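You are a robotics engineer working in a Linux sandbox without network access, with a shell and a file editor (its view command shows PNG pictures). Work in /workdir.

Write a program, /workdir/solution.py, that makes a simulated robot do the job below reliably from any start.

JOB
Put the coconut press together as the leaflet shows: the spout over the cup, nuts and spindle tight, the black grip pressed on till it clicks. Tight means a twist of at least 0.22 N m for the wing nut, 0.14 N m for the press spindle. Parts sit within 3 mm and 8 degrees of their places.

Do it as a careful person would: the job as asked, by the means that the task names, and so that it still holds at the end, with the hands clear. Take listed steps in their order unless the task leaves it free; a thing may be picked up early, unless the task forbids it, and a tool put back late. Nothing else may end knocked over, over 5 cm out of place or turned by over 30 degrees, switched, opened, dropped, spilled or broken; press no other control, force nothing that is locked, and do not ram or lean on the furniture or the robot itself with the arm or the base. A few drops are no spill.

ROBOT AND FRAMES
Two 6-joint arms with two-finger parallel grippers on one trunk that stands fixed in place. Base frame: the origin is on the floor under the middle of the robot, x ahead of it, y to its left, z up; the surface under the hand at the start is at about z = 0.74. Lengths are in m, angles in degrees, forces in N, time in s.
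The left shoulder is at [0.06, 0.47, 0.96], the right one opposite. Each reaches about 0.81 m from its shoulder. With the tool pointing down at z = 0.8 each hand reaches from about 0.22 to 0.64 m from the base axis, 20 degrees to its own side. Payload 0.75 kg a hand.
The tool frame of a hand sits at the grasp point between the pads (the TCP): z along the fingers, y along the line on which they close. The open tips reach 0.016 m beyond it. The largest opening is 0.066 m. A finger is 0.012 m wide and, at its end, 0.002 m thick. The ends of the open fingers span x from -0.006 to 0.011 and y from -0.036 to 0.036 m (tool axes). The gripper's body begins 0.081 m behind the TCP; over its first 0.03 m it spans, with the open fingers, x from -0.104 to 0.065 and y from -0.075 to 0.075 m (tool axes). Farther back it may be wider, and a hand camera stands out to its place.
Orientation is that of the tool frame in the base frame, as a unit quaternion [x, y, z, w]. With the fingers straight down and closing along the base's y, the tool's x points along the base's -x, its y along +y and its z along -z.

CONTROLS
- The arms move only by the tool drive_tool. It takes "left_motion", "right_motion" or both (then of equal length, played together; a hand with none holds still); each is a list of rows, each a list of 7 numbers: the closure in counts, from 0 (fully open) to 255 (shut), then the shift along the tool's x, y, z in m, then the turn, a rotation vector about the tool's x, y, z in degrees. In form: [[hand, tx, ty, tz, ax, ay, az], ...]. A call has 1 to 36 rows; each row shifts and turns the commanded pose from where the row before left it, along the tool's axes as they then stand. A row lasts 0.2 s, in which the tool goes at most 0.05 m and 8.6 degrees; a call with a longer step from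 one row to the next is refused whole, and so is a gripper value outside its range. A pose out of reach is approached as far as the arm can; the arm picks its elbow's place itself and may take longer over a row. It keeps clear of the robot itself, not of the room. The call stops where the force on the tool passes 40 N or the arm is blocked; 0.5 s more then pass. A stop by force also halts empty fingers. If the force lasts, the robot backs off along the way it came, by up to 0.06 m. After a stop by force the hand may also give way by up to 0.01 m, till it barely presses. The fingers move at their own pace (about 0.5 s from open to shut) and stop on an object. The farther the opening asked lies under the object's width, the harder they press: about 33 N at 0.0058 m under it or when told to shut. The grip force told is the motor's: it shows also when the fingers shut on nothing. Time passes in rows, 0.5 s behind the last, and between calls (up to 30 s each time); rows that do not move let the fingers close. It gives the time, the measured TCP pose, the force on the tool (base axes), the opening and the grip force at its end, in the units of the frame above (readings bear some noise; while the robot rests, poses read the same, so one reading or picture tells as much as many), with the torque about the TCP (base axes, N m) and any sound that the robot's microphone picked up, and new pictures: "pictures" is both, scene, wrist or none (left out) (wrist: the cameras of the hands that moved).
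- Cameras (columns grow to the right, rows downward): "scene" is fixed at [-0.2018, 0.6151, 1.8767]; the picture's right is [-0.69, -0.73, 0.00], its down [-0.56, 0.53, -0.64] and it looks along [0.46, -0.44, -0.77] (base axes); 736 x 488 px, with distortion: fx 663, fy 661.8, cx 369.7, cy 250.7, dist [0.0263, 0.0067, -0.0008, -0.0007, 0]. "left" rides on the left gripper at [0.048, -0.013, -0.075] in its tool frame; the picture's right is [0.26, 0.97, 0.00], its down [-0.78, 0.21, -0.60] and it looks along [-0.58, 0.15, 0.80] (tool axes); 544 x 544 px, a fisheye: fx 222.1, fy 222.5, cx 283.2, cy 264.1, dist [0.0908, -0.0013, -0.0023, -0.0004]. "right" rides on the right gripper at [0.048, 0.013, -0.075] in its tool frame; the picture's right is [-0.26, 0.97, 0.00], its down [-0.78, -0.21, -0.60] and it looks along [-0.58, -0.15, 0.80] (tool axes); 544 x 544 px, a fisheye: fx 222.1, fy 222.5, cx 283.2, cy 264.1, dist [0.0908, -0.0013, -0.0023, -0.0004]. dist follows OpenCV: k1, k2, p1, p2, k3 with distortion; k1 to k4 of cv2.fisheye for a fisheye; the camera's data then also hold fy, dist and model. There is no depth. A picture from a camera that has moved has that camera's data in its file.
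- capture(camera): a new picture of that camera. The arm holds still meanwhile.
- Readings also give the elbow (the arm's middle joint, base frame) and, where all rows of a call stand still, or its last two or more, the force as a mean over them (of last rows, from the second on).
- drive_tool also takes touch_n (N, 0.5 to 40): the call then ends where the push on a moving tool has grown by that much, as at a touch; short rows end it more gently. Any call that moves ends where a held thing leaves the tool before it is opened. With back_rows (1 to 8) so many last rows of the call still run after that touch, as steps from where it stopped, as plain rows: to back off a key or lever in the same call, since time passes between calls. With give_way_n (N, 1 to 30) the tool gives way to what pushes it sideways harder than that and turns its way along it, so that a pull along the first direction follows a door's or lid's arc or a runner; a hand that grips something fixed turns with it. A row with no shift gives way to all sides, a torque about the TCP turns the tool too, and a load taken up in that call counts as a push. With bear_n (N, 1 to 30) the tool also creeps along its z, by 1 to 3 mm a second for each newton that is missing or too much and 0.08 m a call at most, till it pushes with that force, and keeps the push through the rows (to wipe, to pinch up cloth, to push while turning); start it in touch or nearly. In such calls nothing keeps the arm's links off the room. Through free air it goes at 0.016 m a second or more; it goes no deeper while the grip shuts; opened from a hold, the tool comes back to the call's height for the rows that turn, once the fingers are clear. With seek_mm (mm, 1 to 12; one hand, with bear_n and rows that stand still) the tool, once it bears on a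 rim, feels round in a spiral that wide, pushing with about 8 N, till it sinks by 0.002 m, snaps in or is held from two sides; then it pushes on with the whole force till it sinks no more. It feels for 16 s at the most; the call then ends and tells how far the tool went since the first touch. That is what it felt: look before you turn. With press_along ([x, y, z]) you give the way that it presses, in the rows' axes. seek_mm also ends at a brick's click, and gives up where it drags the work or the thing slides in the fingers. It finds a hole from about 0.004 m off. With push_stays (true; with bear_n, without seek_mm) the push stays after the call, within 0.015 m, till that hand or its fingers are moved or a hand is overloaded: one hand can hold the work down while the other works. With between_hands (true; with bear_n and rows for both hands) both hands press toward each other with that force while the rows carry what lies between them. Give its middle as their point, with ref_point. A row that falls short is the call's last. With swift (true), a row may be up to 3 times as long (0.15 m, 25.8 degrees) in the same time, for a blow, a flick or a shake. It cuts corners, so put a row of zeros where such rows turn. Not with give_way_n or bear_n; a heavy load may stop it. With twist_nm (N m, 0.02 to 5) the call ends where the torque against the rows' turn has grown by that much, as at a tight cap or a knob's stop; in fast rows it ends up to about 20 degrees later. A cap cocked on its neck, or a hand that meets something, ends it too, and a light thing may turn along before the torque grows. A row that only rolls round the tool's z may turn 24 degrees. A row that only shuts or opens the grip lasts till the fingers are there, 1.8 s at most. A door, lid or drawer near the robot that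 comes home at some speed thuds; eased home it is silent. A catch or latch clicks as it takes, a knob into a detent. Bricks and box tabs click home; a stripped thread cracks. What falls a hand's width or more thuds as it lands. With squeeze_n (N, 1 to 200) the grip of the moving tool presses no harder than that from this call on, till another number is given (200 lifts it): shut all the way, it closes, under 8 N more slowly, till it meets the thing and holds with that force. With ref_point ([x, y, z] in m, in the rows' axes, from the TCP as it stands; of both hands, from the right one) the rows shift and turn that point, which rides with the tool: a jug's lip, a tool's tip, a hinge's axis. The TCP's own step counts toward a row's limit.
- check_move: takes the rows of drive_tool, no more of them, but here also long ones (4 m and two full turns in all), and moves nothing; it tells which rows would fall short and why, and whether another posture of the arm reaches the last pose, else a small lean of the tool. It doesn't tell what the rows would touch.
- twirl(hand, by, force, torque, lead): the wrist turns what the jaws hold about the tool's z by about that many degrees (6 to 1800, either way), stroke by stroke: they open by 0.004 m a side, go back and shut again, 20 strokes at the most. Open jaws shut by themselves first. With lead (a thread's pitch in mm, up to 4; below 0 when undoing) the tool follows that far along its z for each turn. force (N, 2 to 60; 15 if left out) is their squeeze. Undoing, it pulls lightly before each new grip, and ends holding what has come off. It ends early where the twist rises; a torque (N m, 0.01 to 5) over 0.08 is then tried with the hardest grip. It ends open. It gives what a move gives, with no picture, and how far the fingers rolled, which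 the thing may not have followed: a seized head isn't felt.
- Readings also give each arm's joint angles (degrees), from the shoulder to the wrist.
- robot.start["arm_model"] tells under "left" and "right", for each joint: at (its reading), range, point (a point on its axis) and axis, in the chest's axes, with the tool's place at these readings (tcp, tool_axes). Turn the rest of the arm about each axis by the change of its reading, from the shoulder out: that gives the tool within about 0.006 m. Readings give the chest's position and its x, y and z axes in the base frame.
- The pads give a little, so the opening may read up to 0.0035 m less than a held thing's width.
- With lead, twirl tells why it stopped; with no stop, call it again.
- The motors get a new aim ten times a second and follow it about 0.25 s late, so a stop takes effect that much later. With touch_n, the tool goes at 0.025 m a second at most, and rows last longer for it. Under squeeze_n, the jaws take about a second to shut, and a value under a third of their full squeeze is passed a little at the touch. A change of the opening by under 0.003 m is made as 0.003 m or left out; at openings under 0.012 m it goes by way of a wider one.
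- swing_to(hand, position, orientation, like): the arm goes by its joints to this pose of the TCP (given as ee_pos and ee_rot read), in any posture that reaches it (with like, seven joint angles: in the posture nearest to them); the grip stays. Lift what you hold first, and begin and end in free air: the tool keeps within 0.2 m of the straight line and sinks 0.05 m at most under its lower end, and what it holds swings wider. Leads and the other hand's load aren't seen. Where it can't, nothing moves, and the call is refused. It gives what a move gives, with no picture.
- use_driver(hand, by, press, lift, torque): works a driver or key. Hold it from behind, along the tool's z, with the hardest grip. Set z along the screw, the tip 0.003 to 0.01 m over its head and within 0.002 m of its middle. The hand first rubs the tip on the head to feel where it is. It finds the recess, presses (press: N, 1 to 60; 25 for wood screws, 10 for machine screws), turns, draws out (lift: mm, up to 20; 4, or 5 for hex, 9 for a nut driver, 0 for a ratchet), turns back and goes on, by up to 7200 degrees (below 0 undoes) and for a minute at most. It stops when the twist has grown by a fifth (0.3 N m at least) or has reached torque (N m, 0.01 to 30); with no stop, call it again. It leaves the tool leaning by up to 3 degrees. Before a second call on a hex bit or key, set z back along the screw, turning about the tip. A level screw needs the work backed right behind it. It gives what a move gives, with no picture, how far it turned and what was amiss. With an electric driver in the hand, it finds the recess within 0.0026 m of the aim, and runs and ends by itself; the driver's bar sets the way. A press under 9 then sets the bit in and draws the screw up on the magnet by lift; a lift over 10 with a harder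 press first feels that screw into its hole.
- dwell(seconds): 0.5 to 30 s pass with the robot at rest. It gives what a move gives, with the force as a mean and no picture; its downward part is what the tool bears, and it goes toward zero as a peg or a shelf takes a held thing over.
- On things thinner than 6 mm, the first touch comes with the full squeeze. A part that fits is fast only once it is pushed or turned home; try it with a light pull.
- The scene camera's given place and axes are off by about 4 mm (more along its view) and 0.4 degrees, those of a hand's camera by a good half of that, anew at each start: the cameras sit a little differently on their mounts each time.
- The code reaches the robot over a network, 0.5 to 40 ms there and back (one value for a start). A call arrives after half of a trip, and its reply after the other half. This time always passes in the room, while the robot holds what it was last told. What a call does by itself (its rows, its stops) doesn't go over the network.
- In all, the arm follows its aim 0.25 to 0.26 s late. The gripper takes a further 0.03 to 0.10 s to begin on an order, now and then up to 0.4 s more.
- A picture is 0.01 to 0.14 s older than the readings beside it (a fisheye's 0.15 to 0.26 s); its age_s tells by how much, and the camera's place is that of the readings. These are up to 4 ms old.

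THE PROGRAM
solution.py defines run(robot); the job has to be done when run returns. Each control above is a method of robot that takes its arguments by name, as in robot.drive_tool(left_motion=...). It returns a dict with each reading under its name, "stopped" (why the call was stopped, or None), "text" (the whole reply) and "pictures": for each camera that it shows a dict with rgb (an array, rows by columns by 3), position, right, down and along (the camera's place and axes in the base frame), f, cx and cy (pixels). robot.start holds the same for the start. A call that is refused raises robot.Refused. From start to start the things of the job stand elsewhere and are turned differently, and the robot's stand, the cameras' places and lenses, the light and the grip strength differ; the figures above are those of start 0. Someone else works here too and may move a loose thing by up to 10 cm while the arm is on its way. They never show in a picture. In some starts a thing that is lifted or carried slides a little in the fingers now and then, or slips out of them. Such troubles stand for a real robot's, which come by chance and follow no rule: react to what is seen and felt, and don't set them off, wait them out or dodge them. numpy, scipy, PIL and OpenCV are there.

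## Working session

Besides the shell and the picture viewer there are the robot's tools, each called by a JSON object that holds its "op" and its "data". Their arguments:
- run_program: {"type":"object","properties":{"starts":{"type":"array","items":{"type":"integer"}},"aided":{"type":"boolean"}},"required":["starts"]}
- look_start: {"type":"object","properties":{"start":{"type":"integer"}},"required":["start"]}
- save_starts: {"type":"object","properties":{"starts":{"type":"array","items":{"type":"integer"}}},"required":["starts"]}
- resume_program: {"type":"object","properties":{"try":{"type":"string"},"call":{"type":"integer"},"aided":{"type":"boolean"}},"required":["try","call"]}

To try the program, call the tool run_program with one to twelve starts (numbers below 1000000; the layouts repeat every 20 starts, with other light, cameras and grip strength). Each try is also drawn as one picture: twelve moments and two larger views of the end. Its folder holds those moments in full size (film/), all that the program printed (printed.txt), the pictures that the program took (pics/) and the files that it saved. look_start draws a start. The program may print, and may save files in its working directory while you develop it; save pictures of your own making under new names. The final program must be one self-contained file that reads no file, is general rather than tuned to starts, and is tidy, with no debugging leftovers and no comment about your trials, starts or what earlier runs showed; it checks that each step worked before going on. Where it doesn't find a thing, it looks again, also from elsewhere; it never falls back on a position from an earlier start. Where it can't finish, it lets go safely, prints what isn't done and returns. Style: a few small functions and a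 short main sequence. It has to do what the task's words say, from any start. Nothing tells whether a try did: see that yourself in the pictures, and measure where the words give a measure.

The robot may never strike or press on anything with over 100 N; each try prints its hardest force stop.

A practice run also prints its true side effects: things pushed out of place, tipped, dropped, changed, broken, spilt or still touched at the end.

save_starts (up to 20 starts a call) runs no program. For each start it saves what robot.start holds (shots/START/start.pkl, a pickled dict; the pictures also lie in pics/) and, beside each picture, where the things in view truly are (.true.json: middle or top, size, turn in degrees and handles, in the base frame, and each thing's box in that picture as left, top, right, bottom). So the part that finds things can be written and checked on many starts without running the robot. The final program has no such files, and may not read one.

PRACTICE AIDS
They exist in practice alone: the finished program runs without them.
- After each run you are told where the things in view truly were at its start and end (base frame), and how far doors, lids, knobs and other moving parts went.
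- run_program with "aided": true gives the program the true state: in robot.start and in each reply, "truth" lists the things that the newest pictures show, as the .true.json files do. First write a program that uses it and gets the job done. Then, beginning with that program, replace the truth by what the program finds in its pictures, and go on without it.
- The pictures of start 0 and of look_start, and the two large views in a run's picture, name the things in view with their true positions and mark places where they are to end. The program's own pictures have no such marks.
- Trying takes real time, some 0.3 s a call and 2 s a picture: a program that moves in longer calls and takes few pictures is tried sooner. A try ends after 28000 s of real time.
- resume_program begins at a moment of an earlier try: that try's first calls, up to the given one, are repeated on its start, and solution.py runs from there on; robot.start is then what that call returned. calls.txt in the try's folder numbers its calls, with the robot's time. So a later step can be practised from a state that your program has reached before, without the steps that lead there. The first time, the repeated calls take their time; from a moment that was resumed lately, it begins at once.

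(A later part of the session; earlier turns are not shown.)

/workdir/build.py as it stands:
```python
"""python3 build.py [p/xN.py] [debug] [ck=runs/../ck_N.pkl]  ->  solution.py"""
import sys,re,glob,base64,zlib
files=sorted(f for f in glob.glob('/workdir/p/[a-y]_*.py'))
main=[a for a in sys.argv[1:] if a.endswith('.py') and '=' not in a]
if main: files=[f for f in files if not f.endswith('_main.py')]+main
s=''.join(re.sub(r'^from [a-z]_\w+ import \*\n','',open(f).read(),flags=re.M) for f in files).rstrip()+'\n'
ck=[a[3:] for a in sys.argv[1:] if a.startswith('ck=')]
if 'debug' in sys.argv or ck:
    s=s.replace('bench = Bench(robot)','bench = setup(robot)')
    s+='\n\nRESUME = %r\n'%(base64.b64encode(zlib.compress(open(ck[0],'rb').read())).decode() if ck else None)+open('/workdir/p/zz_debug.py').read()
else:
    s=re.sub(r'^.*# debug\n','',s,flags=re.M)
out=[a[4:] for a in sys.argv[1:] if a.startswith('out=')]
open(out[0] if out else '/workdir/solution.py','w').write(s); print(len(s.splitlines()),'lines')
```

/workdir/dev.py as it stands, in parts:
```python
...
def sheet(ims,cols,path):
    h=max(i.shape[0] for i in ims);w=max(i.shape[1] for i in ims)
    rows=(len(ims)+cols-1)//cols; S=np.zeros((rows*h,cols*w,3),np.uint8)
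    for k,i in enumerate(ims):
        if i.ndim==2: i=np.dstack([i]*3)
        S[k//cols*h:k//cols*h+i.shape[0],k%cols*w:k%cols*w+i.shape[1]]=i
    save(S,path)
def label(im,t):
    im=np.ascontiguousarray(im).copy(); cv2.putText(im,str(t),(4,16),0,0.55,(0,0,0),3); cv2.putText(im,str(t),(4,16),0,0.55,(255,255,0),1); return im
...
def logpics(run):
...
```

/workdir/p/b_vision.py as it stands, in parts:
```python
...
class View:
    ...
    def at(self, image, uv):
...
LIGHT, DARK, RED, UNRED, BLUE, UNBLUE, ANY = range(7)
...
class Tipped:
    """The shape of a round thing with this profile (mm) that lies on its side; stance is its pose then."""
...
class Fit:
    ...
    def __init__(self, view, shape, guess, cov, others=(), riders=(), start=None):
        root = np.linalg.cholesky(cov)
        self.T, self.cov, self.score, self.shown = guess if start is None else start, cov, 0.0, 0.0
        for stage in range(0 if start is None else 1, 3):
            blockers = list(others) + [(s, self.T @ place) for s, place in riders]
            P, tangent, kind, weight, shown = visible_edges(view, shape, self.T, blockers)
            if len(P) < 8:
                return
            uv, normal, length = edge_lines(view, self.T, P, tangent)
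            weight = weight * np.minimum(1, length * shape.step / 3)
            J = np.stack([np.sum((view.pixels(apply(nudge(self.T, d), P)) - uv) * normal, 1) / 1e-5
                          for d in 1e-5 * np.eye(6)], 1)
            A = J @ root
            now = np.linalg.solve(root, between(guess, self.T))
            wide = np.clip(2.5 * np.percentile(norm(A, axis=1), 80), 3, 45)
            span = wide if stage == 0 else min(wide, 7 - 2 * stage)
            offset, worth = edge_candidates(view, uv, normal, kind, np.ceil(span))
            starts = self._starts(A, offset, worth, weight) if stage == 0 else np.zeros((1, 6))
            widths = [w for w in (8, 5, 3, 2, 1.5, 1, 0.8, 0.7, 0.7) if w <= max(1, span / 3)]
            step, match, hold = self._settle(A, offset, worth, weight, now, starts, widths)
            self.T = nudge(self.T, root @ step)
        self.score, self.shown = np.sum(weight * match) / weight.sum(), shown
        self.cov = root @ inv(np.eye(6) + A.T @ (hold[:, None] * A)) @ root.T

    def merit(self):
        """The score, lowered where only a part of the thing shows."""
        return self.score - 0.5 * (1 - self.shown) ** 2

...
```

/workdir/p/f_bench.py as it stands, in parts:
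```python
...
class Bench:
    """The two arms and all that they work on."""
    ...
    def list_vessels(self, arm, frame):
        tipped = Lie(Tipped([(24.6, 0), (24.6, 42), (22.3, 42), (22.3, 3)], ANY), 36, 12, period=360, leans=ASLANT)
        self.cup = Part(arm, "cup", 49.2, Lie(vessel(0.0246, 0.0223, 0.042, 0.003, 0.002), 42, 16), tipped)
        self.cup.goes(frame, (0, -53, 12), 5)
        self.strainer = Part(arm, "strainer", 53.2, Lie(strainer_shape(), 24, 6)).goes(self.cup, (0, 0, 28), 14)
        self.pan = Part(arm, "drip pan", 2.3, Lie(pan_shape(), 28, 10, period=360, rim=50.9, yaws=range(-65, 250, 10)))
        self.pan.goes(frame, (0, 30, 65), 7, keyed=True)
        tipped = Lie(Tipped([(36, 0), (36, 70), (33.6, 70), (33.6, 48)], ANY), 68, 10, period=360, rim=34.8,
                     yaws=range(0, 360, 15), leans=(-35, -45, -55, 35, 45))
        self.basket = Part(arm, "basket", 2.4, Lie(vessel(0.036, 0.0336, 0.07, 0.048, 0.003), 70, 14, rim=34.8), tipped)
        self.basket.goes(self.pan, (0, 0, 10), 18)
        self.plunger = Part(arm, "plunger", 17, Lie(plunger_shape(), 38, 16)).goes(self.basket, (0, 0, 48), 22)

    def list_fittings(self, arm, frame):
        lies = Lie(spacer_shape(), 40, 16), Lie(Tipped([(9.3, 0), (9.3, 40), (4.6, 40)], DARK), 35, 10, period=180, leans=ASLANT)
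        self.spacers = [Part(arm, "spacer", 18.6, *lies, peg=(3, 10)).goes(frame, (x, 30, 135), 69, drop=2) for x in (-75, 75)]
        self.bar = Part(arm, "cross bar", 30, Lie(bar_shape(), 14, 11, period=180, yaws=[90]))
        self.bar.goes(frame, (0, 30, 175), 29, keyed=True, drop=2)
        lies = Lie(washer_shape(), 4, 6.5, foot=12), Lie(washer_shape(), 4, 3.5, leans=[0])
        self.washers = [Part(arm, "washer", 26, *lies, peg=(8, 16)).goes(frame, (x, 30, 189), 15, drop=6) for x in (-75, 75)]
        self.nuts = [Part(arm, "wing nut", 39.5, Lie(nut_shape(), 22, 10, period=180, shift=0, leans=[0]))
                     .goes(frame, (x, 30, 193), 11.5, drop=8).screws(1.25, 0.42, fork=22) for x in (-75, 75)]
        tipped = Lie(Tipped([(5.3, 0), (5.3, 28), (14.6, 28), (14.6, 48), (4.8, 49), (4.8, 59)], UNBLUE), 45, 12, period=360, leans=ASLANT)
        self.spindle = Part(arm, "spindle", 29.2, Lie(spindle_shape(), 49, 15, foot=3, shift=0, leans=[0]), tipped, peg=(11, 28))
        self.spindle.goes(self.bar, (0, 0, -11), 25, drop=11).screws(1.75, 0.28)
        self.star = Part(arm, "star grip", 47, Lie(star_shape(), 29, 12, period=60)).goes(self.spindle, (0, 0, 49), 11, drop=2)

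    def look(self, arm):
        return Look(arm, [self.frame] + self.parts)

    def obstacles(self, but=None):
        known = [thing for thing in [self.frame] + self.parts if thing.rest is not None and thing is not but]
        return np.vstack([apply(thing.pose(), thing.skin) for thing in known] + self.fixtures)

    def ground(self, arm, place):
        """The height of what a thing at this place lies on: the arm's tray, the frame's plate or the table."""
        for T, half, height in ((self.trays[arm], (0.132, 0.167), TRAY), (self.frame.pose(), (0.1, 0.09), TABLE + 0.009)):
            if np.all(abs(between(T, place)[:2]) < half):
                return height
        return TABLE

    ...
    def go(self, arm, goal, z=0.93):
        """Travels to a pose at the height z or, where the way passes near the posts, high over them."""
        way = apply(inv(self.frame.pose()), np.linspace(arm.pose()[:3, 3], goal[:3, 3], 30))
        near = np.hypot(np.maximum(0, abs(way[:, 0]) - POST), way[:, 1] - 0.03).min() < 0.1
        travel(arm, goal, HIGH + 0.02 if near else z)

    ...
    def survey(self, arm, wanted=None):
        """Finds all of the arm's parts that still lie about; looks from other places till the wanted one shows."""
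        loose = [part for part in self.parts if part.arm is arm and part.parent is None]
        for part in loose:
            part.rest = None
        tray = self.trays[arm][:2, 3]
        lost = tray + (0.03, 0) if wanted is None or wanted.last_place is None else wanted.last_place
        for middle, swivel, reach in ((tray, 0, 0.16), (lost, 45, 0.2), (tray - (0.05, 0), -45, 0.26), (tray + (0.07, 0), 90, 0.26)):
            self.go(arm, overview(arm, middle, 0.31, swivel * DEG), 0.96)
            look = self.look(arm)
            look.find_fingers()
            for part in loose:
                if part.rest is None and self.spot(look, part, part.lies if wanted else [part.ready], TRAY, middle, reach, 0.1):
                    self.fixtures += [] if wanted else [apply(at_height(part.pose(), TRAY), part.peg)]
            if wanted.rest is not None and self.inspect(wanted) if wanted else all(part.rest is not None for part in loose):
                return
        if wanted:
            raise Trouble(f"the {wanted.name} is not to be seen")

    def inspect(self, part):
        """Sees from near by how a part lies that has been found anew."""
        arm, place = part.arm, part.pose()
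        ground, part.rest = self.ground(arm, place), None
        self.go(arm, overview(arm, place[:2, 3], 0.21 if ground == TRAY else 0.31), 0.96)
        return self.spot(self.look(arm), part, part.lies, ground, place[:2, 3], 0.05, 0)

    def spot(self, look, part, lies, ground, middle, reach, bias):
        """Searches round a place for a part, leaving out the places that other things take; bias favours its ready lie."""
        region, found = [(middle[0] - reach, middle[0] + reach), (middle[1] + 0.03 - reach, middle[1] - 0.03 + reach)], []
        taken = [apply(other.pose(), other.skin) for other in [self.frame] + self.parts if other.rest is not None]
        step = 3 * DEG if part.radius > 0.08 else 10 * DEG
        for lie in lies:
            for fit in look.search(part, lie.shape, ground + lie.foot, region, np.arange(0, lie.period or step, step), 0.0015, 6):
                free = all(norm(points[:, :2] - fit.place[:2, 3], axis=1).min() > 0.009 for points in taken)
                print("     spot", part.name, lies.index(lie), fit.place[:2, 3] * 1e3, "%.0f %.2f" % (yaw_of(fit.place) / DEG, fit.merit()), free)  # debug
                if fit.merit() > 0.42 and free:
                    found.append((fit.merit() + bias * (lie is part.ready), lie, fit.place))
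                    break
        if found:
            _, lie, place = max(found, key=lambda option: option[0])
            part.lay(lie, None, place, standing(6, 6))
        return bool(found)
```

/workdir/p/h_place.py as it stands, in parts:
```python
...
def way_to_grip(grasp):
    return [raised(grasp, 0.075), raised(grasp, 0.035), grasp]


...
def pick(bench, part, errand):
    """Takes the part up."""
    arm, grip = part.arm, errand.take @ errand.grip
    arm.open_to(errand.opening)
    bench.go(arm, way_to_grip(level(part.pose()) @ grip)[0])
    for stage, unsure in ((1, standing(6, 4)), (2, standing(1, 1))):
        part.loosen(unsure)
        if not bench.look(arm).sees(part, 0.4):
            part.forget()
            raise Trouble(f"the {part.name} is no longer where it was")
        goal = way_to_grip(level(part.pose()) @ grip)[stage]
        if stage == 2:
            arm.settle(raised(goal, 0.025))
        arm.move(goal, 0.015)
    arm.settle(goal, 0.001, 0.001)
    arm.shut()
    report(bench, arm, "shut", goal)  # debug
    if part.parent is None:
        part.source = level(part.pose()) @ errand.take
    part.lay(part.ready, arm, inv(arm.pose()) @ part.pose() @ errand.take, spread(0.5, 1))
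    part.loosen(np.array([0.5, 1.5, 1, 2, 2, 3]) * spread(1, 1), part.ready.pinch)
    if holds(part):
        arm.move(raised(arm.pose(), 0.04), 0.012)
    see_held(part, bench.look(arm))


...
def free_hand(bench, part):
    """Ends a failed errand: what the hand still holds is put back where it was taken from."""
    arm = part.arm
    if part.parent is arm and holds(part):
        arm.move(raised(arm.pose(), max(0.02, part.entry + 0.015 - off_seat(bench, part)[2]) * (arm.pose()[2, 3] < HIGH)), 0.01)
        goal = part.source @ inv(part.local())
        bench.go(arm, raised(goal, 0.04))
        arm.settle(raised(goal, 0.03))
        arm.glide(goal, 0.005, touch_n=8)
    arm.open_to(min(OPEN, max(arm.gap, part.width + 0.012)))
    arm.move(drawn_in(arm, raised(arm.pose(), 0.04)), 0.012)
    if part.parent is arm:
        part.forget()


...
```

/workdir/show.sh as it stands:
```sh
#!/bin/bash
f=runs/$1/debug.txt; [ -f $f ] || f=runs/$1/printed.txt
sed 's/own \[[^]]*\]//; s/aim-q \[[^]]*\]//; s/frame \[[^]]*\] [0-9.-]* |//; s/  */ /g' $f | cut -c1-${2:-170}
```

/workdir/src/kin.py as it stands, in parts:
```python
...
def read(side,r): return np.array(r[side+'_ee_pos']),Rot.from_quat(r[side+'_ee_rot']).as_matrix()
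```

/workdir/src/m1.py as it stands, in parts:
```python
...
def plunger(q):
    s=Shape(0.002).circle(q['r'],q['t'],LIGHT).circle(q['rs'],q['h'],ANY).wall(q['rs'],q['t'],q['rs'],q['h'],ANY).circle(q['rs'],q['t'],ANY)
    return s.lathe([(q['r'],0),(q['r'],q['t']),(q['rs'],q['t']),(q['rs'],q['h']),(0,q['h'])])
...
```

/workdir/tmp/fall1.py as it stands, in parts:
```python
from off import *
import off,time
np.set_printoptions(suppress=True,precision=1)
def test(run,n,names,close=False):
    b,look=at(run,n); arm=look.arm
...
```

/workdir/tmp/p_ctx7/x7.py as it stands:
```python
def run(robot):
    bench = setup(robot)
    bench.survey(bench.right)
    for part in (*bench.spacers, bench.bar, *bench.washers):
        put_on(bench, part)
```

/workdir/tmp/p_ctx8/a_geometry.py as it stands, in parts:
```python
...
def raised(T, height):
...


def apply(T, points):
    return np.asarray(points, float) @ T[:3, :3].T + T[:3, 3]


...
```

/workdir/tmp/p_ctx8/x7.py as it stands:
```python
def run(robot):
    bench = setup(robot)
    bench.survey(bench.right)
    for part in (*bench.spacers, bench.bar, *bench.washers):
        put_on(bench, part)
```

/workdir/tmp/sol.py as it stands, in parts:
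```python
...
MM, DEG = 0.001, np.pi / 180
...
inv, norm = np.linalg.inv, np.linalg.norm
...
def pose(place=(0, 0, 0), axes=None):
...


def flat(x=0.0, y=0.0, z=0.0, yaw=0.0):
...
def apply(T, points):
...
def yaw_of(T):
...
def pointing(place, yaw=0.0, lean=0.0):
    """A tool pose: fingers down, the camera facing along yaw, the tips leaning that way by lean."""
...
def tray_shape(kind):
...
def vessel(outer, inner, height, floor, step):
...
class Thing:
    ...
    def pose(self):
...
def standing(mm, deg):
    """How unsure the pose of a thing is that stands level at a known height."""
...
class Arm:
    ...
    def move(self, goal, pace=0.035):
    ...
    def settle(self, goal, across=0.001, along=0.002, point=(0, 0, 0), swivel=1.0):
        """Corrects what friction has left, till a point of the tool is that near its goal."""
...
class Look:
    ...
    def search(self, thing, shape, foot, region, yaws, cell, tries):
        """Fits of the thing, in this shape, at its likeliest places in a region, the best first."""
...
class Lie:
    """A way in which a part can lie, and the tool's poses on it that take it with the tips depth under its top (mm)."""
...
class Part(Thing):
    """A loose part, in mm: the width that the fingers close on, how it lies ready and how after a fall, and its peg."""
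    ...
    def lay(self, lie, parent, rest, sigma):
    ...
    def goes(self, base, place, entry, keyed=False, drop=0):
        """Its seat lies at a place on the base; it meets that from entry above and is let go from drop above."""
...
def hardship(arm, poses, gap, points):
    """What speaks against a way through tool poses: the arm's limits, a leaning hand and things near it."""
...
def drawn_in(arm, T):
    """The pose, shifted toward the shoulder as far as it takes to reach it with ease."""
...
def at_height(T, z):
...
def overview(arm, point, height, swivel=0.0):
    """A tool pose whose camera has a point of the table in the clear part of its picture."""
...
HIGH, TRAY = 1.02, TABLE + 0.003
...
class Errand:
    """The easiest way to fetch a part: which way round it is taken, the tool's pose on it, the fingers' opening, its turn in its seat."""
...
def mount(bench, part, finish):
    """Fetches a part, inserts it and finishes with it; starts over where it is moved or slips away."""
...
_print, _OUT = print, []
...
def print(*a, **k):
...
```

View /workdir/tmp/b.png

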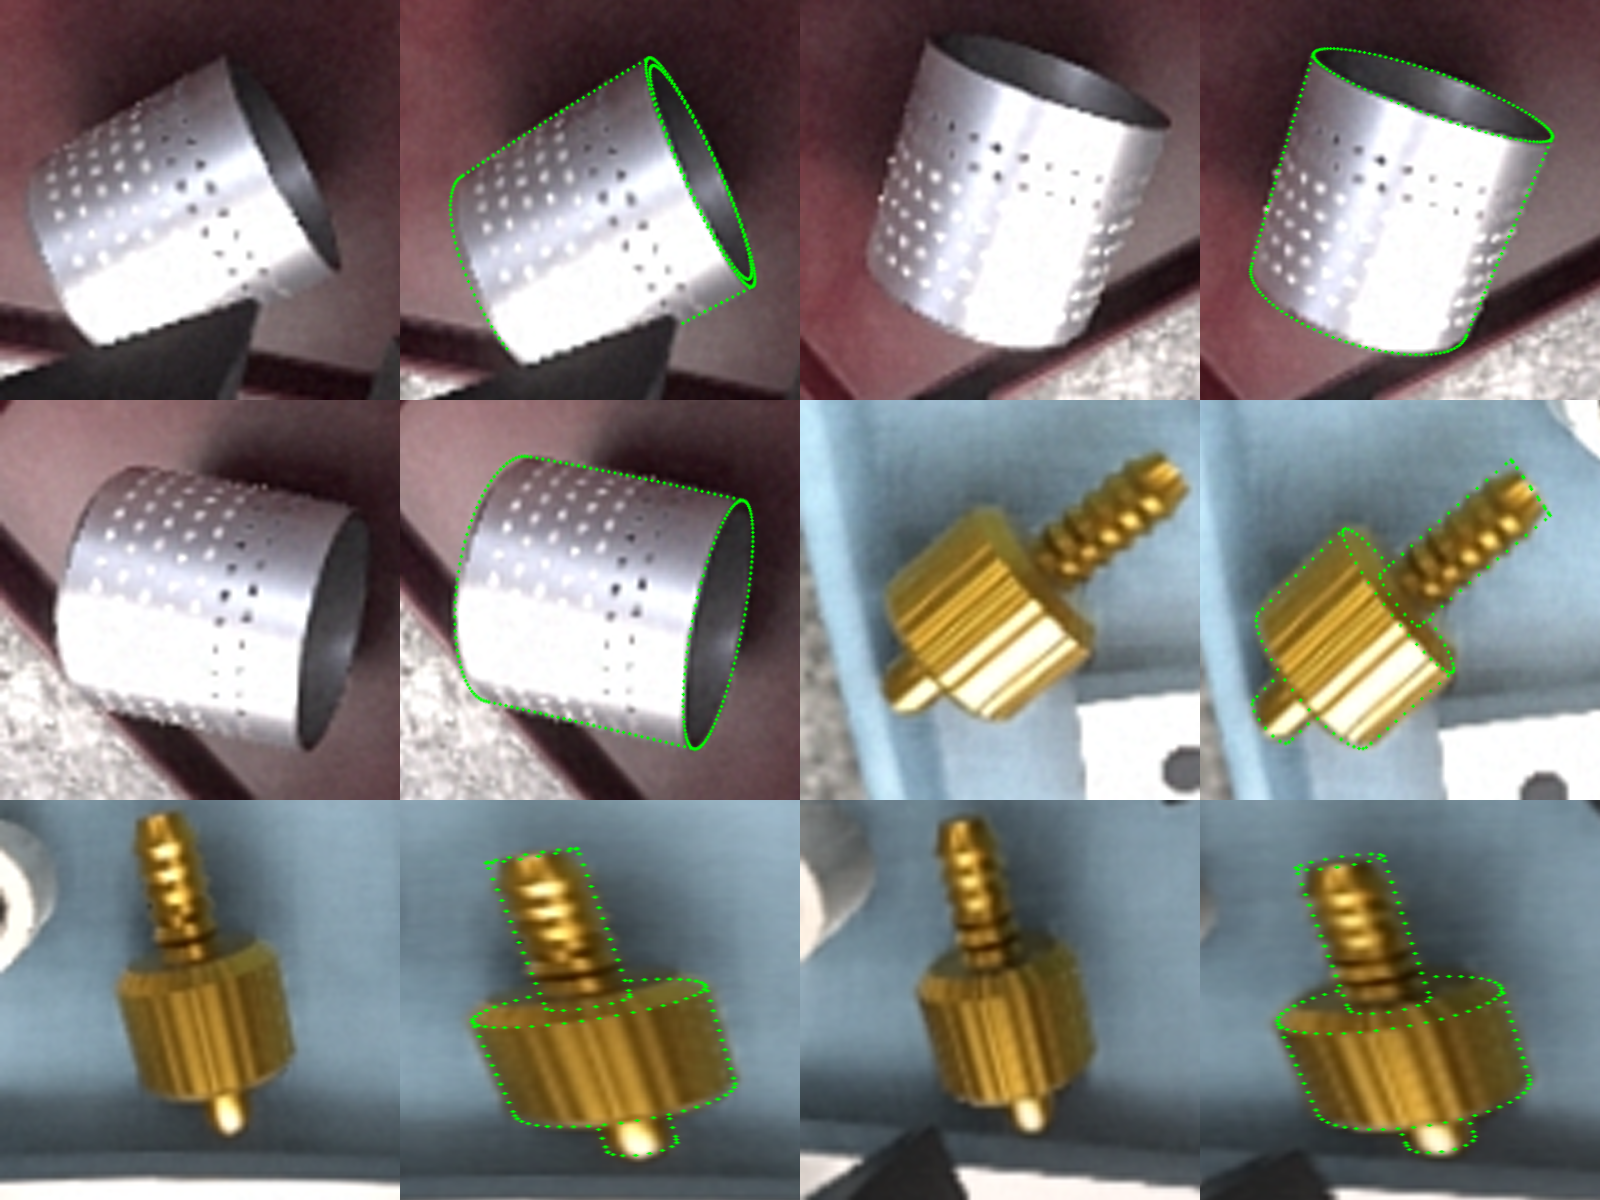

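```bash
cd /workdir && python3 - <<'E'
def sub(f,a,b,n=1):
    s=open(f).read(); assert s.count(a)>=1,(f,a); assert n!=1 or s.count(a)==1,(f,a,s.count(a)); open(f,'w').write(s.replace(a,b))
def cut(f,a,b,new):
    s=open(f).read(); i=s.index(a); j=s.index(b,i) if b else len(s); open(f,'w').write(s[:i]+new+s[j:])
f='p/f_bench.py'
cut(f,'        tipped = Lie(Tipped([(24.6','        self.strainer =','''        self.cup = Part(arm, "cup", 49.2, Lie(vessel(0.0246, 0.0223, 0.042, 0.003, 0.002), 42, 16)).goes(frame, (0, -53, 12), 5)
''')
sub(f,'[(36, 0), (36, 70), (33.6, 70), (33.6, 48)]','[(36, 0), (36, 70), (33.6, 48)]')
sub(f,'[(5.3, 0), (5.3, 28), (14.6, 28), (14.6, 48), (4.8, 49), (4.8, 59)]','[(4.6, 0), (4.6, 27), (14.6, 27), (14.6, 48), (4.2, 49), (4.2, 59)]')
sub(f,'TRAY, middle, reach, 0.1)','TRAY, middle, reach, 1.4)')
cut(f,'    def inspect(self',None,'''    def inspect(self, part):
        """Sees from near by how a part lies that has been found anew; if it is tipped, the view is on one of its ends."""
        arm, place, points = part.arm, part.pose(), self.obstacles()
        views = [place @ pointing(Z * 0.02, yaw * DEG, 35 * DEG) @ pose((-0.048, 0, 0.075 - distance))
                 for distance in (0.2, 0.26) for yaw in (90, -90)]
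        free = [T for T in views if hardship(arm, [at_height(T, 0.96), T], arm.gap, points) < 20]
        self.go(arm, (free + [overview(arm, place[:2, 3], 0.31)])[0], 0.96)
        part.rest = None
        return self.spot(self.look(arm), part, part.lies, self.ground(arm, place), place[:2, 3], 0.05, 1)

    def spot(self, look, part, lies, ground, middle, reach, favour):
        """Searches round a place for a part, in favour of its ready lie, leaving out the places that other things take."""
        region, found = [(middle[0] - reach, middle[0] + reach), (middle[1] + 0.03 - reach, middle[1] - 0.03 + reach)], []
        taken = [apply(other.pose(), other.skin) for other in [self.frame] + self.parts if other.rest is not None]
        step = 3 * DEG if part.radius > 0.08 else 10 * DEG
        for lie in lies:
            for fit in look.search(part, lie.shape, ground + lie.foot, region, np.arange(0, lie.period or step, step), 0.0015, 6):
                free = all(norm(points[:, :2] - fit.place[:2, 3], axis=1).min() > 0.009 for points in taken)
                if fit.merit() > 0.35: print("     spot", part.name, lies.index(lie), fit.place[:2, 3] * 1e3, "%.0f %.2f %.1f" % (yaw_of(fit.place) / DEG, fit.merit(), fit.support), free)  # debug
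                if fit.merit() > 0.42 and free:
                    found.append((fit.support * (favour if lie is part.ready else 1), lie, fit.place))
        if found:
            _, lie, place = max(found, key=lambda option: option[0])
            part.lay(lie, None, place, standing(6, 6))
        return bool(found)
''')
f='p/b_vision.py'
sub(f,'self.T, self.cov, self.score, self.shown = guess if start is None else start, cov, 0.0, 0.0','self.T, self.cov, self.score, self.shown, self.support = guess if start is None else start, cov, 0.0, 0.0, 0.0')
sub(f,'''        self.score, self.shown = np.sum(weight * match) / weight.sum(), shown
''','''        self.score, self.shown, self.support = np.sum(weight * match) / weight.sum(), shown, np.sum(weight * (match - 0.35))
''')
E
(ulimit -v 3300000; timeout 500 python3 tmp/fall1.py)
cat > p/x15.py <<'E'
from i_screw import *


def run(robot):
    bench = Bench(robot)
    bench.fixtures = [apply(T, tray_shape(ANY).tubes[0][0]) for T in bench.trays.values()]
    for part in (bench.basket, bench.plunger):
        mount(bench, part, let_go)
E
cat mkck.py
```

```text
== 029_start70 201 [('basket', [0.544, 0.326, 0.779], 90)]
     spot basket 1 [548.9 326.5] 29 0.70 28.7 True
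     spot basket 1 [548.9 326.5] -151 0.70 28.8 True
     spot basket 1 [544.3 334.8] 29 0.43 7.3 True
     spot basket 1 [544.4 334.7] -151 0.43 7.1 True
 0.7s
== 029_start70 203 [('basket', [0.544, 0.326, 0.779], 90)]
     spot basket 1 [549.6 327.3] -151 0.71 36.3 True
     spot basket 1 [549.6 327.3] 29 0.71 36.1 True
     spot basket 1 [544.3 336.5] 29 0.43 7.7 True
     spot basket 1 [544.3 336.5] -151 0.42 7.5 True
 0.7s
== 030_start4 215 [('spacer', [0.544, -0.164, 0.753], 90), ('spacer', [0.519, -0.204, 0.753], 90), ('washer', [0.436, -0.19, 0.757], 0), ('washer', [0.423, -0.221, 0.745], 180), ('pindle', [0.543, -0.374, 0.758], 90)]
     spot spindle 1 [ 537.2 -369.8] 35 0.69 19.8 True
     spot spindle 1 [ 546.5 -383.3] -145 0.60 13.7 True
     spot spacer 0 [ 499.7 -330.2] 0 0.37 0.8 True
     spot spacer 1 [ 512.6 -199.9] 155 0.85 17.1 True
     spot spacer 1 [ 537.  -159.8] 111 0.85 16.1 True
     spot spacer 1 [ 624.2 -366.8] 1 0.36 0.4 True
     spot spacer 1 [ 624.  -359.5] 2 0.36 0.3 True
     spot spacer 0 [ 499.7 -330.2] 0 0.37 0.8 True
     spot spacer 1 [ 512.6 -199.9] 155 0.85 17.0 False
     spot spacer 1 [ 537.  -159.8] 111 0.85 16.1 True
     spot spacer 1 [ 624.2 -366.8] 1 0.36 0.4 True
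     spot spacer 1 [ 624.  -359.5] 2 0.36 0.3 True
     spot washer 0 [ 429.3 -187.3] 0 0.85 16.9 True
     spot washer 0 [ 417.4 -219.9] 0 0.75 13.8 True
     spot washer 1 [ 416.2 -218.2] 0 0.88 17.6 True
     spot washer 1 [ 428.6 -184.4] -0 0.73 12.4 True
     spot washer 1 [ 551.7 -385.2] -0 0.40 1.4 False
     spot washer 0 [ 429.3 -187.3] 0 0.85 16.9 True
     spot washer 0 [ 417.4 -219.9] 0 0.75 13.8 False
     spot washer 1 [ 416.2 -218.2] 0 0.88 17.6 False
     spot washer 1 [ 428.6 -184.4] -0 0.73 12.4 True
     spot washer 1 [ 551.7 -385.2] -0 0.40 1.4 False
 2.0s
== 030_start4 218 [('spacer', [0.544, -0.164, 0.753], 90), ('spacer', [0.519, -0.204, 0.753], 90), ('washer', [0.436, -0.19, 0.757], 0), ('washer', [0.423, -0.221, 0.745], 180), ('pindle', [0.543, -0.374, 0.758], 90)]
     spot spindle 1 [ 540.5 -371.1] 34 0.54 15.7 True
     spot spindle 1 [ 548.2 -382.8] -145 0.52 14.7 True
     spot spacer 1 [ 538.5 -158.9] 111 0.87 25.2 True
     spot spacer 1 [ 514.2 -199. ] 155 0.82 26.2 True
     spot spacer 1 [ 514.1 -199. ] 155 0.82 26.1 True
     spot spacer 1 [ 528.6 -163. ] 111 0.50 7.5 True
     spot spacer 1 [ 509.5 -192.2] 156 0.39 2.4 True
     spot spacer 1 [ 538.5 -158.9] 111 0.87 25.2 True
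     spot spacer 1 [ 514.2 -198.9] 155 0.75 17.5 False
     spot spacer 1 [ 514.1 -198.9] 155 0.75 17.2 False
     spot spacer 1 [ 531.6 -161.9] 112 0.58 10.9 True
     spot washer 0 [ 430.4 -186.9] -0 0.88 33.5 True
     spot washer 1 [ 430.3 -185.1] -0 0.59 14.7 True
     spot washer 0 [ 430.4 -186.9] -0 0.88 33.5 False
     spot washer 1 [ 430.3 -185.1] -0 0.59 14.7 False
 2.0s
== 030_start10 210 [('spacer', [0.492, -0.223, 0.763], 0), ('spacer', [0.454, -0.305, 0.753], 90), ('washer', [0.408, -0.239, 0.745], 0), ('washer', [0.393, -0.291, 0.745], 180), ('pindle', [0.509, -0.327, 0.758], 90)]
     spot spindle 1 [ 519.4 -329.5] 104 0.61 15.8 True
     spot spindle 1 [ 533. -326.] -76 0.49 8.3 True
     spot spacer 0 [ 503.  -224.4] 0 0.80 17.4 True
     spot spacer 1 [ 463.9 -306.4] 127 0.95 19.5 True
     spot spacer 1 [ 554.3 -379.4] 1 0.55 6.8 True
     spot spacer 1 [ 554.  -366.1] 2 0.53 6.0 True
     spot spacer 1 [ 624.3 -411.3] -1 0.37 0.5 True
     spot spacer 1 [ 552.4 -246.5] 0 0.35 0.1 True
     spot spacer 0 [ 503.  -224.4] 0 0.80 17.4 True
     spot spacer 1 [ 463.9 -306.4] 127 0.95 19.5 False
     spot spacer 1 [ 554.3 -379.4] 1 0.55 6.8 True
     spot spacer 1 [ 554.  -366.1] 2 0.53 6.0 True
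     spot spacer 1 [ 624.3 -411.3] -1 0.37 0.5 True
     spot spacer 1 [ 552.4 -246.5] 0 0.35 0.1 True
     spot washer 0 [ 420.7 -242.3] 0 0.74 13.7 True
     spot washer 0 [ 406.1 -292.6] 0 0.73 13.6 True
     spot washer 1 [ 419.  -240.1] -0 0.87 17.3 True
     spot washer 1 [ 403.9 -292.3] -0 0.85 17.2 True
     spot washer 1 [ 530.1 -325.1] 0 0.44 1.4 False
     spot washer 0 [ 420.7 -242.3] 0 0.74 13.7 False
     spot washer 0 [ 406.1 -292.6] 0 0.73 13.6 True
     spot washer 1 [ 419.  -240.1] -0 0.87 17.3 False
     spot washer 1 [ 403.9 -292.3] -0 0.85 17.2 True
     spot washer 1 [ 530.1 -325.1] 0 0.44 1.4 False
 2.0s
== 030_start10 213 [('spacer', [0.492, -0.223, 0.763], 0), ('spacer', [0.454, -0.305, 0.753], 90), ('washer', [0.408, -0.239, 0.745], 0), ('washer', [0.393, -0.291, 0.745], 180), ('pindle', [0.509, -0.327, 0.758], 90)]
     spot spindle 1 [ 519.3 -328.5] 104 0.56 19.8 True
     spot spindle 1 [ 535.2 -325.1] -78 0.40 4.6 True
     spot spacer 1 [ 463.9 -305.7] 127 0.92 30.8 True
     spot spacer 1 [ 554.7 -376.7] -0 0.49 6.3 True
     spot spacer 1 [ 552.6 -246.2] 1 0.46 6.3 True
     spot spacer 1 [ 463.9 -305.7] 127 0.92 30.8 False
     spot spacer 1 [ 554.7 -376.7] -0 0.49 6.3 True
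     spot spacer 1 [ 552.6 -246.2] 1 0.46 6.3 True
     spot washer 0 [ 420.1 -241.5] 0 0.66 17.5 True
     spot washer 0 [ 405.6 -291.5] 0 0.62 16.4 True
     spot washer 1 [ 419.  -239.5] -0 0.89 29.5 True
     spot washer 1 [ 403.8 -291.4] 0 0.86 29.2 True
     spot washer 1 [ 534.9 -324.6] 0 0.35 1.3 False
     spot washer 0 [ 420.1 -241.5] 0 0.66 17.5 False
     spot washer 0 [ 405.6 -291.5] 0 0.62 16.4 True
     spot washer 1 [ 419.  -239.5] -0 0.89 29.4 False
     spot washer 1 [ 403.8 -291.4] 0 0.86 29.2 True
     spot washer 1 [ 534.9 -324.6] 0 0.35 1.3 False
 2.1s
"""python3 mkck.py run n -> tmp/ck.pkl (state at the picture of call n)"""
import sys,pickle
s,L=pickle.load(open(f'/workdir/runs/{sys.argv[1]}/log.pkl','rb'))
have=[e['n'] for e in L if 'state' in e]
if len(sys.argv)<3: print(have); sys.exit()
e=[e for e in L if e['n']==int(sys.argv[2])][0]
pickle.dump(dict(e['state'],start=s),open('/workdir/tmp/ck.pkl','wb')); print('ok',e['state']['n'])
```

```bash
cd /workdir && python3 mkck.py 029_start70 198 && python3 build.py p/x15.py ck=tmp/ck.pkl
```

```text
ok 198
1785 lines
```

{"op": "resume_program", "data": {"try": "029_start70", "call": 198, "aided": true}}

```text
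start 70: the program ran to its end; ended at 362 s after 7 calls; force stops 0; side effects: none; picture: runs/031_start70/film.png
truly, at the start (base frame, m): press frame middle [0.452, 0.031, 0.842], turned 159.0 degrees; milk cup middle [0.34, 0.322, 0.764], turned -101.0 degrees; milk strainer middle [0.371, 0.433, 0.755], turned -101.0 degrees; drip pan middle [0.536, 0.403, 0.757], turned -101.0 degrees; press basket middle [0.54, 0.276, 0.778], turned -101.0 degrees; plunger middle [0.44, 0.299, 0.762], turned -101.0 degrees; post spacer middle [0.494, -0.221, 0.763], turned -89.0 degrees; post spacer middle [0.495, -0.276, 0.763], turned -89.0 degrees; cross bar middle [0.57, -0.306, 0.75], turned -89.0 degrees; thick washer middle [0.424, -0.222, 0.757], turned -89.0 degrees; thick washer middle [0.425, -0.277, 0.757], turned -89.0 degrees; wing nut middle [0.349, -0.228, 0.754], turned -90.0 degrees; wing nut middle [0.35, -0.3, 0.754], turned -89.0 degrees; press spindle middle [0.495, -0.366, 0.776], turned -89.0 degrees; star grip middle [0.401, -0.377, 0.757], turned -89.0 degrees; fittings tray middle [0.46, -0.307, 0.755], turned -89.0 degrees
truly, at the end (base frame, m): press frame middle [0.349, -0.028, 0.842], turned 154.0 degrees; milk cup middle [0.373, 0.019, 0.773], turned 173.0 degrees; milk strainer middle [0.373, 0.02, 0.792], turned -126.0 degrees; drip pan middle [0.342, -0.044, 0.819], turned 154.0 degrees; press basket middle [0.544, 0.326, 0.779], turned 29.0 degrees; plunger middle [0.425, 0.31, 0.762], turned -102.0 degrees; post spacer middle [0.494, -0.221, 0.763], turned -89.0 degrees; post spacer middle [0.495, -0.276, 0.763], turned -89.0 degrees; cross bar middle [0.57, -0.306, 0.75], turned -89.0 degrees; thick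 washer middle [0.424, -0.222, 0.757], turned -89.0 degrees; thick washer middle [0.425, -0.277, 0.757], turned -89.0 degrees; wing nut middle [0.349, -0.228, 0.754], turned -90.0 degrees; wing nut middle [0.35, -0.3, 0.754], turned -89.0 degrees; press spindle middle [0.495, -0.366, 0.776], turned -89.0 degrees; star grip middle [0.401, -0.377, 0.757], turned -89.0 degrees; basket tray middle [0.455, 0.365, 0.748], turned -101.0 degrees
in run
    _plain_run(SPY)
    ~~~~~~~~~~^^^^^
  File "solution.py", line 1630, in run
    mount(bench, part, let_go)
    ~~~~~^^^^^^^^^^^^^^^^^^^^^
  File "solution.py", line 1521, in mount
    errand = Errand(bench, part)
  File "solution.py", line 1342, in __init__
    raise Trouble(f"the {part.name} cannot be brought to its place")
<run_path>.Trouble: the basket cannot be brought to its place

calls 205 cpu 4
```

```bash
cd /workdir && ./show.sh 031_start70 | head -20; python3 - <<'E'
from dev import *
s,L,P=logpics('031_start70')
print(sorted(P))
sheet([np.array(Image.open(P[k]['file']).convert('RGB')) for k in sorted(P)[:2]],2,'tmp/a.png')
E
```

```text
PART basket
 spot basket 1 [549.37 326.26] 29 0.71 28.7 True
 spot basket 1 [549.37 326.27] -151 0.70 28.7 True
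 spot basket 1 [373.19 440.8 ] 170 0.35 0.5 True
 spot basket 1 [373.21 440.83] -10 0.35 0.5 True
 spot plunger 0 [430.57 310.02] -0 0.78 33.9 True
 spot plunger 0 [557.46 335.17] 0 0.45 2.0 False
 spot basket 1 [551.25 327.36] 29 0.70 57.4 True
 spot basket 1 [551.21 327.41] -151 0.63 54.5 True
 spot basket 1 [557.86 315.35] 29 0.39 6.0 True
 spot basket 1 [562.21 307.3 ] -151 0.39 6.4 True
 spot basket 1 [558.84 313.5 ] -151 0.37 3.4 True
Traceback (most recent call last):
 File "solution.py", line 1766, in run
 _plain_run(SPY)
 ~~~~~~~~~~^^^^^
 File "solution.py", line 1630, in run
 mount(bench, part, let_go)
 ~~~~~^^^^^^^^^^^^^^^^^^^^^
 File "solution.py", line 1521, in mount
[201, 204, 205]
```

View /workdir/tmp/a.png

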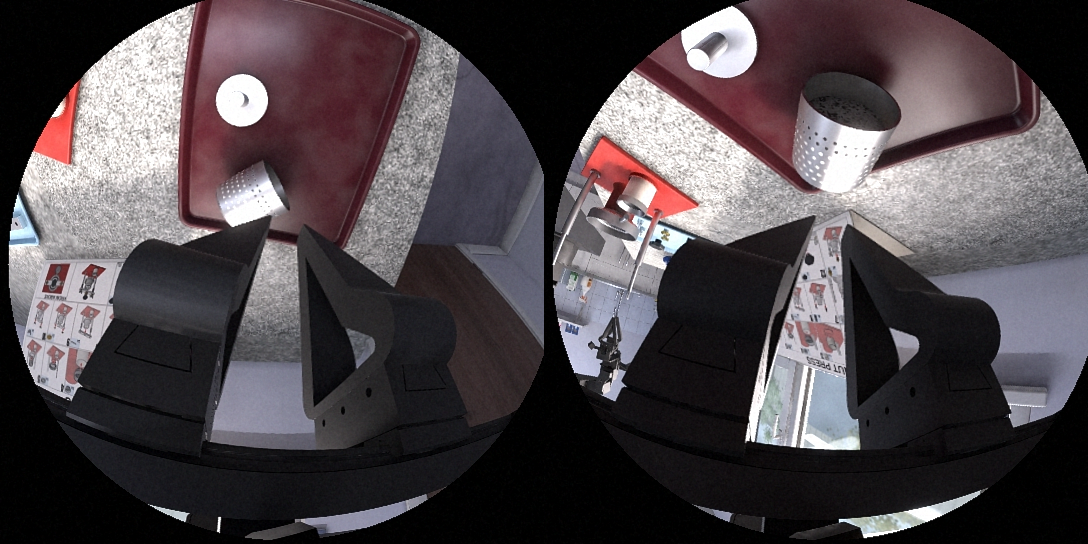

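```bash
cd /workdir && sed -i 's/np.sum(weight \* (match - 0.35))/np.sum(weight * (match - 0.12))/' p/b_vision.py && cat > tmp/fall3.py <<'E'
from off import *
import off,time
b,look=at('031_start70',204); arm=look.arm; p=b.basket
b.spot(look,p,p.lies,TRAY,(0.55,0.326),0.05,1)
print('\n'.join(off._OUT)); off._OUT.clear()
t=time.time(); e=Errand(b,p); print('\n'.join(off._OUT), time.time()-t)
for xy in ((0.54,0.26),(0.48,0.3),(0.42,0.25),(0.56,0.36)):
    row=[]
    for yaw in range(0,360,30):
        p.lay(p.lies[1],None,flat(*xy,TRAY,yaw*DEG),standing(1,1)); b.plunger.rest=None
        off._OUT.clear()
        try: Errand(b,p); row.append(off._OUT[-1].split()[2])
        except Trouble: row.append('-')
    print(xy,row)
E
(ulimit -v 3300000; timeout 550 python3 tmp/fall3.py)
```

```text
     spot basket 1 [551.24 327.36] 29 0.71 95.2 True
     spot basket 1 [551.18 327.42] -151 0.63 98.6 True
     spot basket 1 [562.06 307.61] 29 0.43 46.3 True
     spot basket 1 [562.24 307.28] -151 0.38 47.6 True

   grip cost 18.1 lean 45 open 26 [ -1.35  31.81 116.54 -80.38  37.91 -50.8 ] [-52.3   34.06  84.66 -47.38  31.11  67.38]
 2.3255062103271484
   grip cost 19.3 lean 55 open 26 [ -40.01   58.16   53.7    28.47   91.06 -136.44] [-45.73  54.54  52.24 -51.7   88.37 -73.36]Traceback (most recent call last):
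  File "/workdir/tmp/fall3.py", line 12, in <module>
    try: Errand(b,p); row.append(off._OUT[-1].split()[2])
                                 ~~~~~~~~^^^^
IndexError: list index out of range
```

```bash
cd /workdir && cat > tmp/fall3.py <<'E'
from off import *
import off,time
b,look=at('031_start70',204); arm=look.arm; p=b.basket
OUT=[]; off.print=lambda *a: OUT.append(' '.join(map(str,a)))
for xy in ((0.54,0.26),(0.48,0.3),(0.42,0.25),(0.56,0.36)):
    row=[]
    for yaw in range(0,360,30):
        p.lay(p.lies[1],None,flat(*xy,TRAY,yaw*DEG),standing(1,1)); b.plunger.rest=None
        try: Errand(b,p); row.append(OUT[-1].split()[2])
        except Trouble: row.append('-')
    print(xy,row)
E
(ulimit -v 3300000; timeout 550 python3 tmp/fall3.py); python3 build.py p/x15.py ck=tmp/ck.pkl
```

```text
(0.54, 0.26) ['19.3', '-', '-', '-', '20.0', '18.2', '18.1', '18.1', '18.9', '18.2', '18.1', '18.1']
(0.48, 0.3) ['18.1', '20.2', '-', '-', '18.2', '18.1', '18.1', '18.1', '18.1', '18.6', '18.1', '18.1']
(0.42, 0.25) ['18.1', '20.1', '-', '19.0', '18.1', '18.1', '18.1', '18.1', '18.9', '18.1', '18.1', '18.2']
(0.56, 0.36) ['18.1', '-', '-', '-', '-', '18.1', '18.1', '18.1', '18.1', '18.1', '18.1', '18.1']
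1785 lines
```

{"op": "resume_program", "data": {"try": "029_start70", "call": 198, "aided": true}}

```text
start 70: the program ran to its end; ended at 627 s after 119 calls; force stops 0; side effects: none; picture: runs/032_start70/film.png
truly, at the start (base frame, m): press frame middle [0.452, 0.031, 0.842], turned 159.0 degrees; milk cup middle [0.34, 0.322, 0.764], turned -101.0 degrees; milk strainer middle [0.371, 0.433, 0.755], turned -101.0 degrees; drip pan middle [0.536, 0.403, 0.757], turned -101.0 degrees; press basket middle [0.54, 0.276, 0.778], turned -101.0 degrees; plunger middle [0.44, 0.299, 0.762], turned -101.0 degrees; post spacer middle [0.494, -0.221, 0.763], turned -89.0 degrees; post spacer middle [0.495, -0.276, 0.763], turned -89.0 degrees; cross bar middle [0.57, -0.306, 0.75], turned -89.0 degrees; thick washer middle [0.424, -0.222, 0.757], turned -89.0 degrees; thick washer middle [0.425, -0.277, 0.757], turned -89.0 degrees; wing nut middle [0.349, -0.228, 0.754], turned -90.0 degrees; wing nut middle [0.35, -0.3, 0.754], turned -89.0 degrees; press spindle middle [0.495, -0.366, 0.776], turned -89.0 degrees; star grip middle [0.401, -0.377, 0.757], turned -89.0 degrees; fittings tray middle [0.46, -0.307, 0.755], turned -89.0 degrees
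truly, at the end (base frame, m): press frame middle [0.349, -0.028, 0.842], turned 154.0 degrees; milk cup middle [0.373, 0.019, 0.773], turned 173.0 degrees; milk strainer middle [0.373, 0.02, 0.792], turned -126.0 degrees; drip pan middle [0.342, -0.044, 0.819], turned 154.0 degrees; press basket middle [0.581, 0.343, 0.779], turned 22.0 degrees; plunger middle [0.43, 0.311, 0.762], turned -102.0 degrees; post spacer middle [0.494, -0.221, 0.763], turned -89.0 degrees; post spacer middle [0.495, -0.276, 0.763], turned -89.0 degrees; cross bar middle [0.57, -0.306, 0.75], turned -89.0 degrees; thick washer middle [0.424, -0.222, 0.757], turned -89.0 degrees; thick washer middle [0.425, -0.277, 0.757], turned -89.0 degrees; wing nut middle [0.349, -0.228, 0.754], turned -90.0 degrees; wing nut middle [0.35, -0.3, 0.754], turned -89.0 degrees; press spindle middle [0.495, -0.366, 0.776], turned -89.0 degrees; star grip middle [0.401, -0.377, 0.757], turned -89.0 degrees; fittings tray middle [0.46, -0.307, 0.755], turned -89.0 degrees
Starting over: the basket is no longer where it was
Starting over: the basket is no longer where it was
Starting over: the basket is no longer where it was
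Starting over: the basket is not in the hand as it should be
Starting over: the basket is not in the hand as it should be
Traceback (most recent call last):
  File "solution.py", line 1766, in run
    _plain_run(SPY)
    ~~~~~~~~~~^^^^^
  File "solution.py", line 1630, in run
    mount(bench, part, let_go)
    ~~~~~^^^^^^^^^^^^^^^^^^^^^
  File "solution.py", line 1537, in mount
    raise Trouble(f"the {part.name} could not be put in its place")
<run_path>.Trouble: the basket could not be put in its place

calls 317 cpu 29
```

```bash
cd /workdir && ./show.sh 032_start70 200 | grep -v "spot plunger\|0\.[34][0-9] [0-9.]* \(True\|False\)$" | head -70; cat > tmp/v.py <<'E'
import sys
from dev import *
s,L,P=logpics(sys.argv[1]); ns=[int(a) for a in sys.argv[2:]]
ims=[]
for n in ns:
    im=np.array(Image.open(P[n]['file']).convert('RGB'))[:440]
    ims.append(label(np.ascontiguousarray(im),str(n)))
sheet(ims,min(len(ims),3),'tmp/a.png')
E
```

```text
PART basket
 spot basket 1 [550.05 326.5 ] 29 0.69 45.7 True
 spot basket 1 [550.05 326.51] -151 0.69 45.6 True
 spot basket 1 [549.89 326.43] -151 0.69 45.5 True
 spot basket 1 [551.48 326.9 ] 29 0.69 92.0 True
 spot basket 1 [551.21 327.44] -151 0.65 101.6 True
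 grip cost 18.1 lean 45 open 26 [ -1.35 31.81 116.54 -80.39 37.91 -50.8 ] [-52.3 34.06 84.66 -47.38 31.11 67.38]
 #210 sees basket True 0.64/0.64 moved [ 1.86 -1.43 -0.15] | err [ 9.1 0. 10.8] tilt 0.0 true 90
 #212 sees basket False 0.11/0.75 moved [0. 0. 0.] | err [-11.9 -11. 12.8] tilt 0.0 true 90
Starting over: the basket is no longer where it was
 #218 sees frame True 0.67/0.68 moved [-0.08 -0.03 -0.03] | err [ 8.3 -2.6 -0. ] tilt 0.1 true 0
 spot basket 1 [571.73 339.55] -151 0.78 67.7 True
 spot basket 1 [571.7 339.54] 29 0.78 67.6 True
 spot basket 1 [572.63 338.84] 29 0.65 86.1 True
 spot basket 1 [572.35 339.35] -151 0.64 101.0 True
 grip cost 18.1 lean 45 open 26 [ 3.93 41.26 94.24 -63.25 44.67 112. ] [-48.06 51.28 53. -42.65 85.16 -77.14]
 #231 sees basket True 0.66/1.00 moved [-0.09 0.31 -0.09] | err [ 7.3 2.7 12.9] tilt 0.0 true 90
 #233 sees basket False 0.22/0.85 moved [0. 0. 0.] | err [16.3 7.7 14.9] tilt 0.0 true 90
Starting over: the basket is no longer where it was
 #238 sees frame True 0.68/0.68 moved [-0.04 -0.01 -0. ] | err [ 8.2 -2.7 0. ] tilt 0.1 true 0
 spot basket 1 [560.86 333.18] 29 0.77 51.9 True
 spot basket 1 [562.96 333.15] 29 0.67 88.9 True
 spot basket 1 [562.61 333.74] -151 0.64 100.9 True
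 grip cost 18.1 lean 45 open 26 [ -0.35 32.96 113.84 -77.4 38.54 -53.23] [-52.37 34.02 84.73 -47.1 30.88 67.18]
 #250 sees basket True 0.60/0.64 moved [ 2.03 -1.76 -0.29] | err [ 8.6 -0. 14.7] tilt 0.0 true 90
 #252 sees basket False 0.12/0.74 moved [0. 0. 0.] | err [ -9.4 -10. 7.7] tilt 0.0 true 90
Starting over: the basket is no longer where it was
 #258 sees frame True 0.69/0.68 moved [-0.01 -0. -0. ] | err [ 8.2 -2.6 -0. ] tilt 0.1 true 0
 spot basket 1 [578.96 343.65] 29 0.75 48.9 True
 spot basket 1 [578.96 343.62] -151 0.75 48.8 True
 spot basket 1 [580.95 344.03] 29 0.67 89.3 True
 spot basket 1 [580.73 344.48] -151 0.63 98.3 True
 grip cost 18.1 lean 45 open 26 [ 4.44 42.46 91.71 -61.74 45.56 110.48] [-48.08 51.24 53.08 -42.65 85.07 -77.11]
 #269 sees basket True 0.67/1.00 moved [-0.31 0.17 -0.08] | err [6.4 2.7 7.9] tilt 0.0 true 90
 #271 sees basket True 0.69/0.90 moved [-0.31 -0.01 -0.06] | err [7.1 2.6 8.9] tilt 0.0 true 90
#277 shut: tcp [594.33 386.91 788.23] gap 0.0 F [-3.3 -0.6 0.1] T [ 0.06 -0.04 0.07] miss [-0.02 -4.21 -0.81] [ 0.5 0.04 -0.2 ]
Starting over: the basket is not in the hand as it should be
 #283 sees frame True 0.68/0.68 moved [-0.02 -0. 0. ] | err [ 8.1 -2.6 -0. ] tilt 0.1 true 0
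 spot basket 1 [575.4 333.6] -126 0.70 61.6 True
 spot basket 1 [575.42 333.59] 54 0.70 61.3 True
 spot basket 1 [576.77 332.97] 54 0.64 83.3 True
 spot basket 1 [576.58 333.06] -127 0.62 95.3 True
 grip cost 18.1 lean 45 open 26 [ -10.48 29.92 120.92 -118.87 21.31 -39.85] [-52.38 33.99 84.78 -47.08 30.91 67.2 ]
 #297 sees basket True 0.47/0.64 moved [ 1.89 -1.67 0.04] | err [ 9.5 -0.6 7. ] tilt 0.0 true 90
 #299 sees basket True 0.57/0.75 moved [0.55 1.51 0.48] | err [9. 0.9 7.5] tilt 0.0 true 90
#309 shut: tcp [527.16 327.71 785.58] gap 0.0 F [-0.3 0.2 0.4] T [-0.09 -0.05 0.01] miss [-0.45 -0.25 0.12] [-0.17 -0.27 -0.39]
Starting over: the basket is not in the hand as it should be
 #316 sees frame True 0.68/0.67 moved [-0. -0. -0.01] | err [ 8.2 -2.8 0. ] tilt 0.1 true 0
Traceback (most recent call last):
 File "solution.py", line 1766, in run
 _plain_run(SPY)
 ~~~~~~~~~~^^^^^
 File "solution.py", line 1630, in run
 mount(bench, part, let_go)
 ~~~~~^^^^^^^^^^^^^^^^^^^^^
 File "solution.py", line 1537, in mount
 raise Trouble(f"the {part.name} could not be put in its place")
<run_path>.Trouble: the basket could not be put in its place

 #317 capture: None taken
calls 317 cpu 29
```

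```bash
cd /workdir && cat > tmp/ed.py <<'E'
def sub(f,a,b,n=1):
    s=open(f).read(); assert s.count(a)>=1,(f,a); assert n!=1 or s.count(a)==1,(f,a,s.count(a)); open(f,'w').write(s.replace(a,b))
def cut(f,a,b,new):
    s=open(f).read(); i=s.index(a); j=s.index(b,i) if b else len(s); open(f,'w').write(s[:i]+new+s[j:])
E
python3 - <<'E'
exec(open('tmp/ed.py').read())
sub('p/a_geometry.py','''def apply(T, points):''','''def backed(T, distance):
    return T @ pose(-Z * distance)


def apply(T, points):''')
f='p/h_place.py'
sub(f,'[raised(grasp, 0.075), raised(grasp, 0.035), grasp]','[backed(grasp, 0.075), backed(grasp, 0.035), grasp]')
sub(f,'arm.settle(raised(goal, 0.025))','arm.settle(backed(goal, 0.025))')
sub(f,'arm.move(drawn_in(arm, raised(arm.pose(), 0.04)), 0.012)','arm.move(drawn_in(arm, backed(arm.pose(), 0.04)), 0.012)')
E
python3 build.py p/x15.py ck=tmp/ck.pkl
```

```text
1789 lines
```

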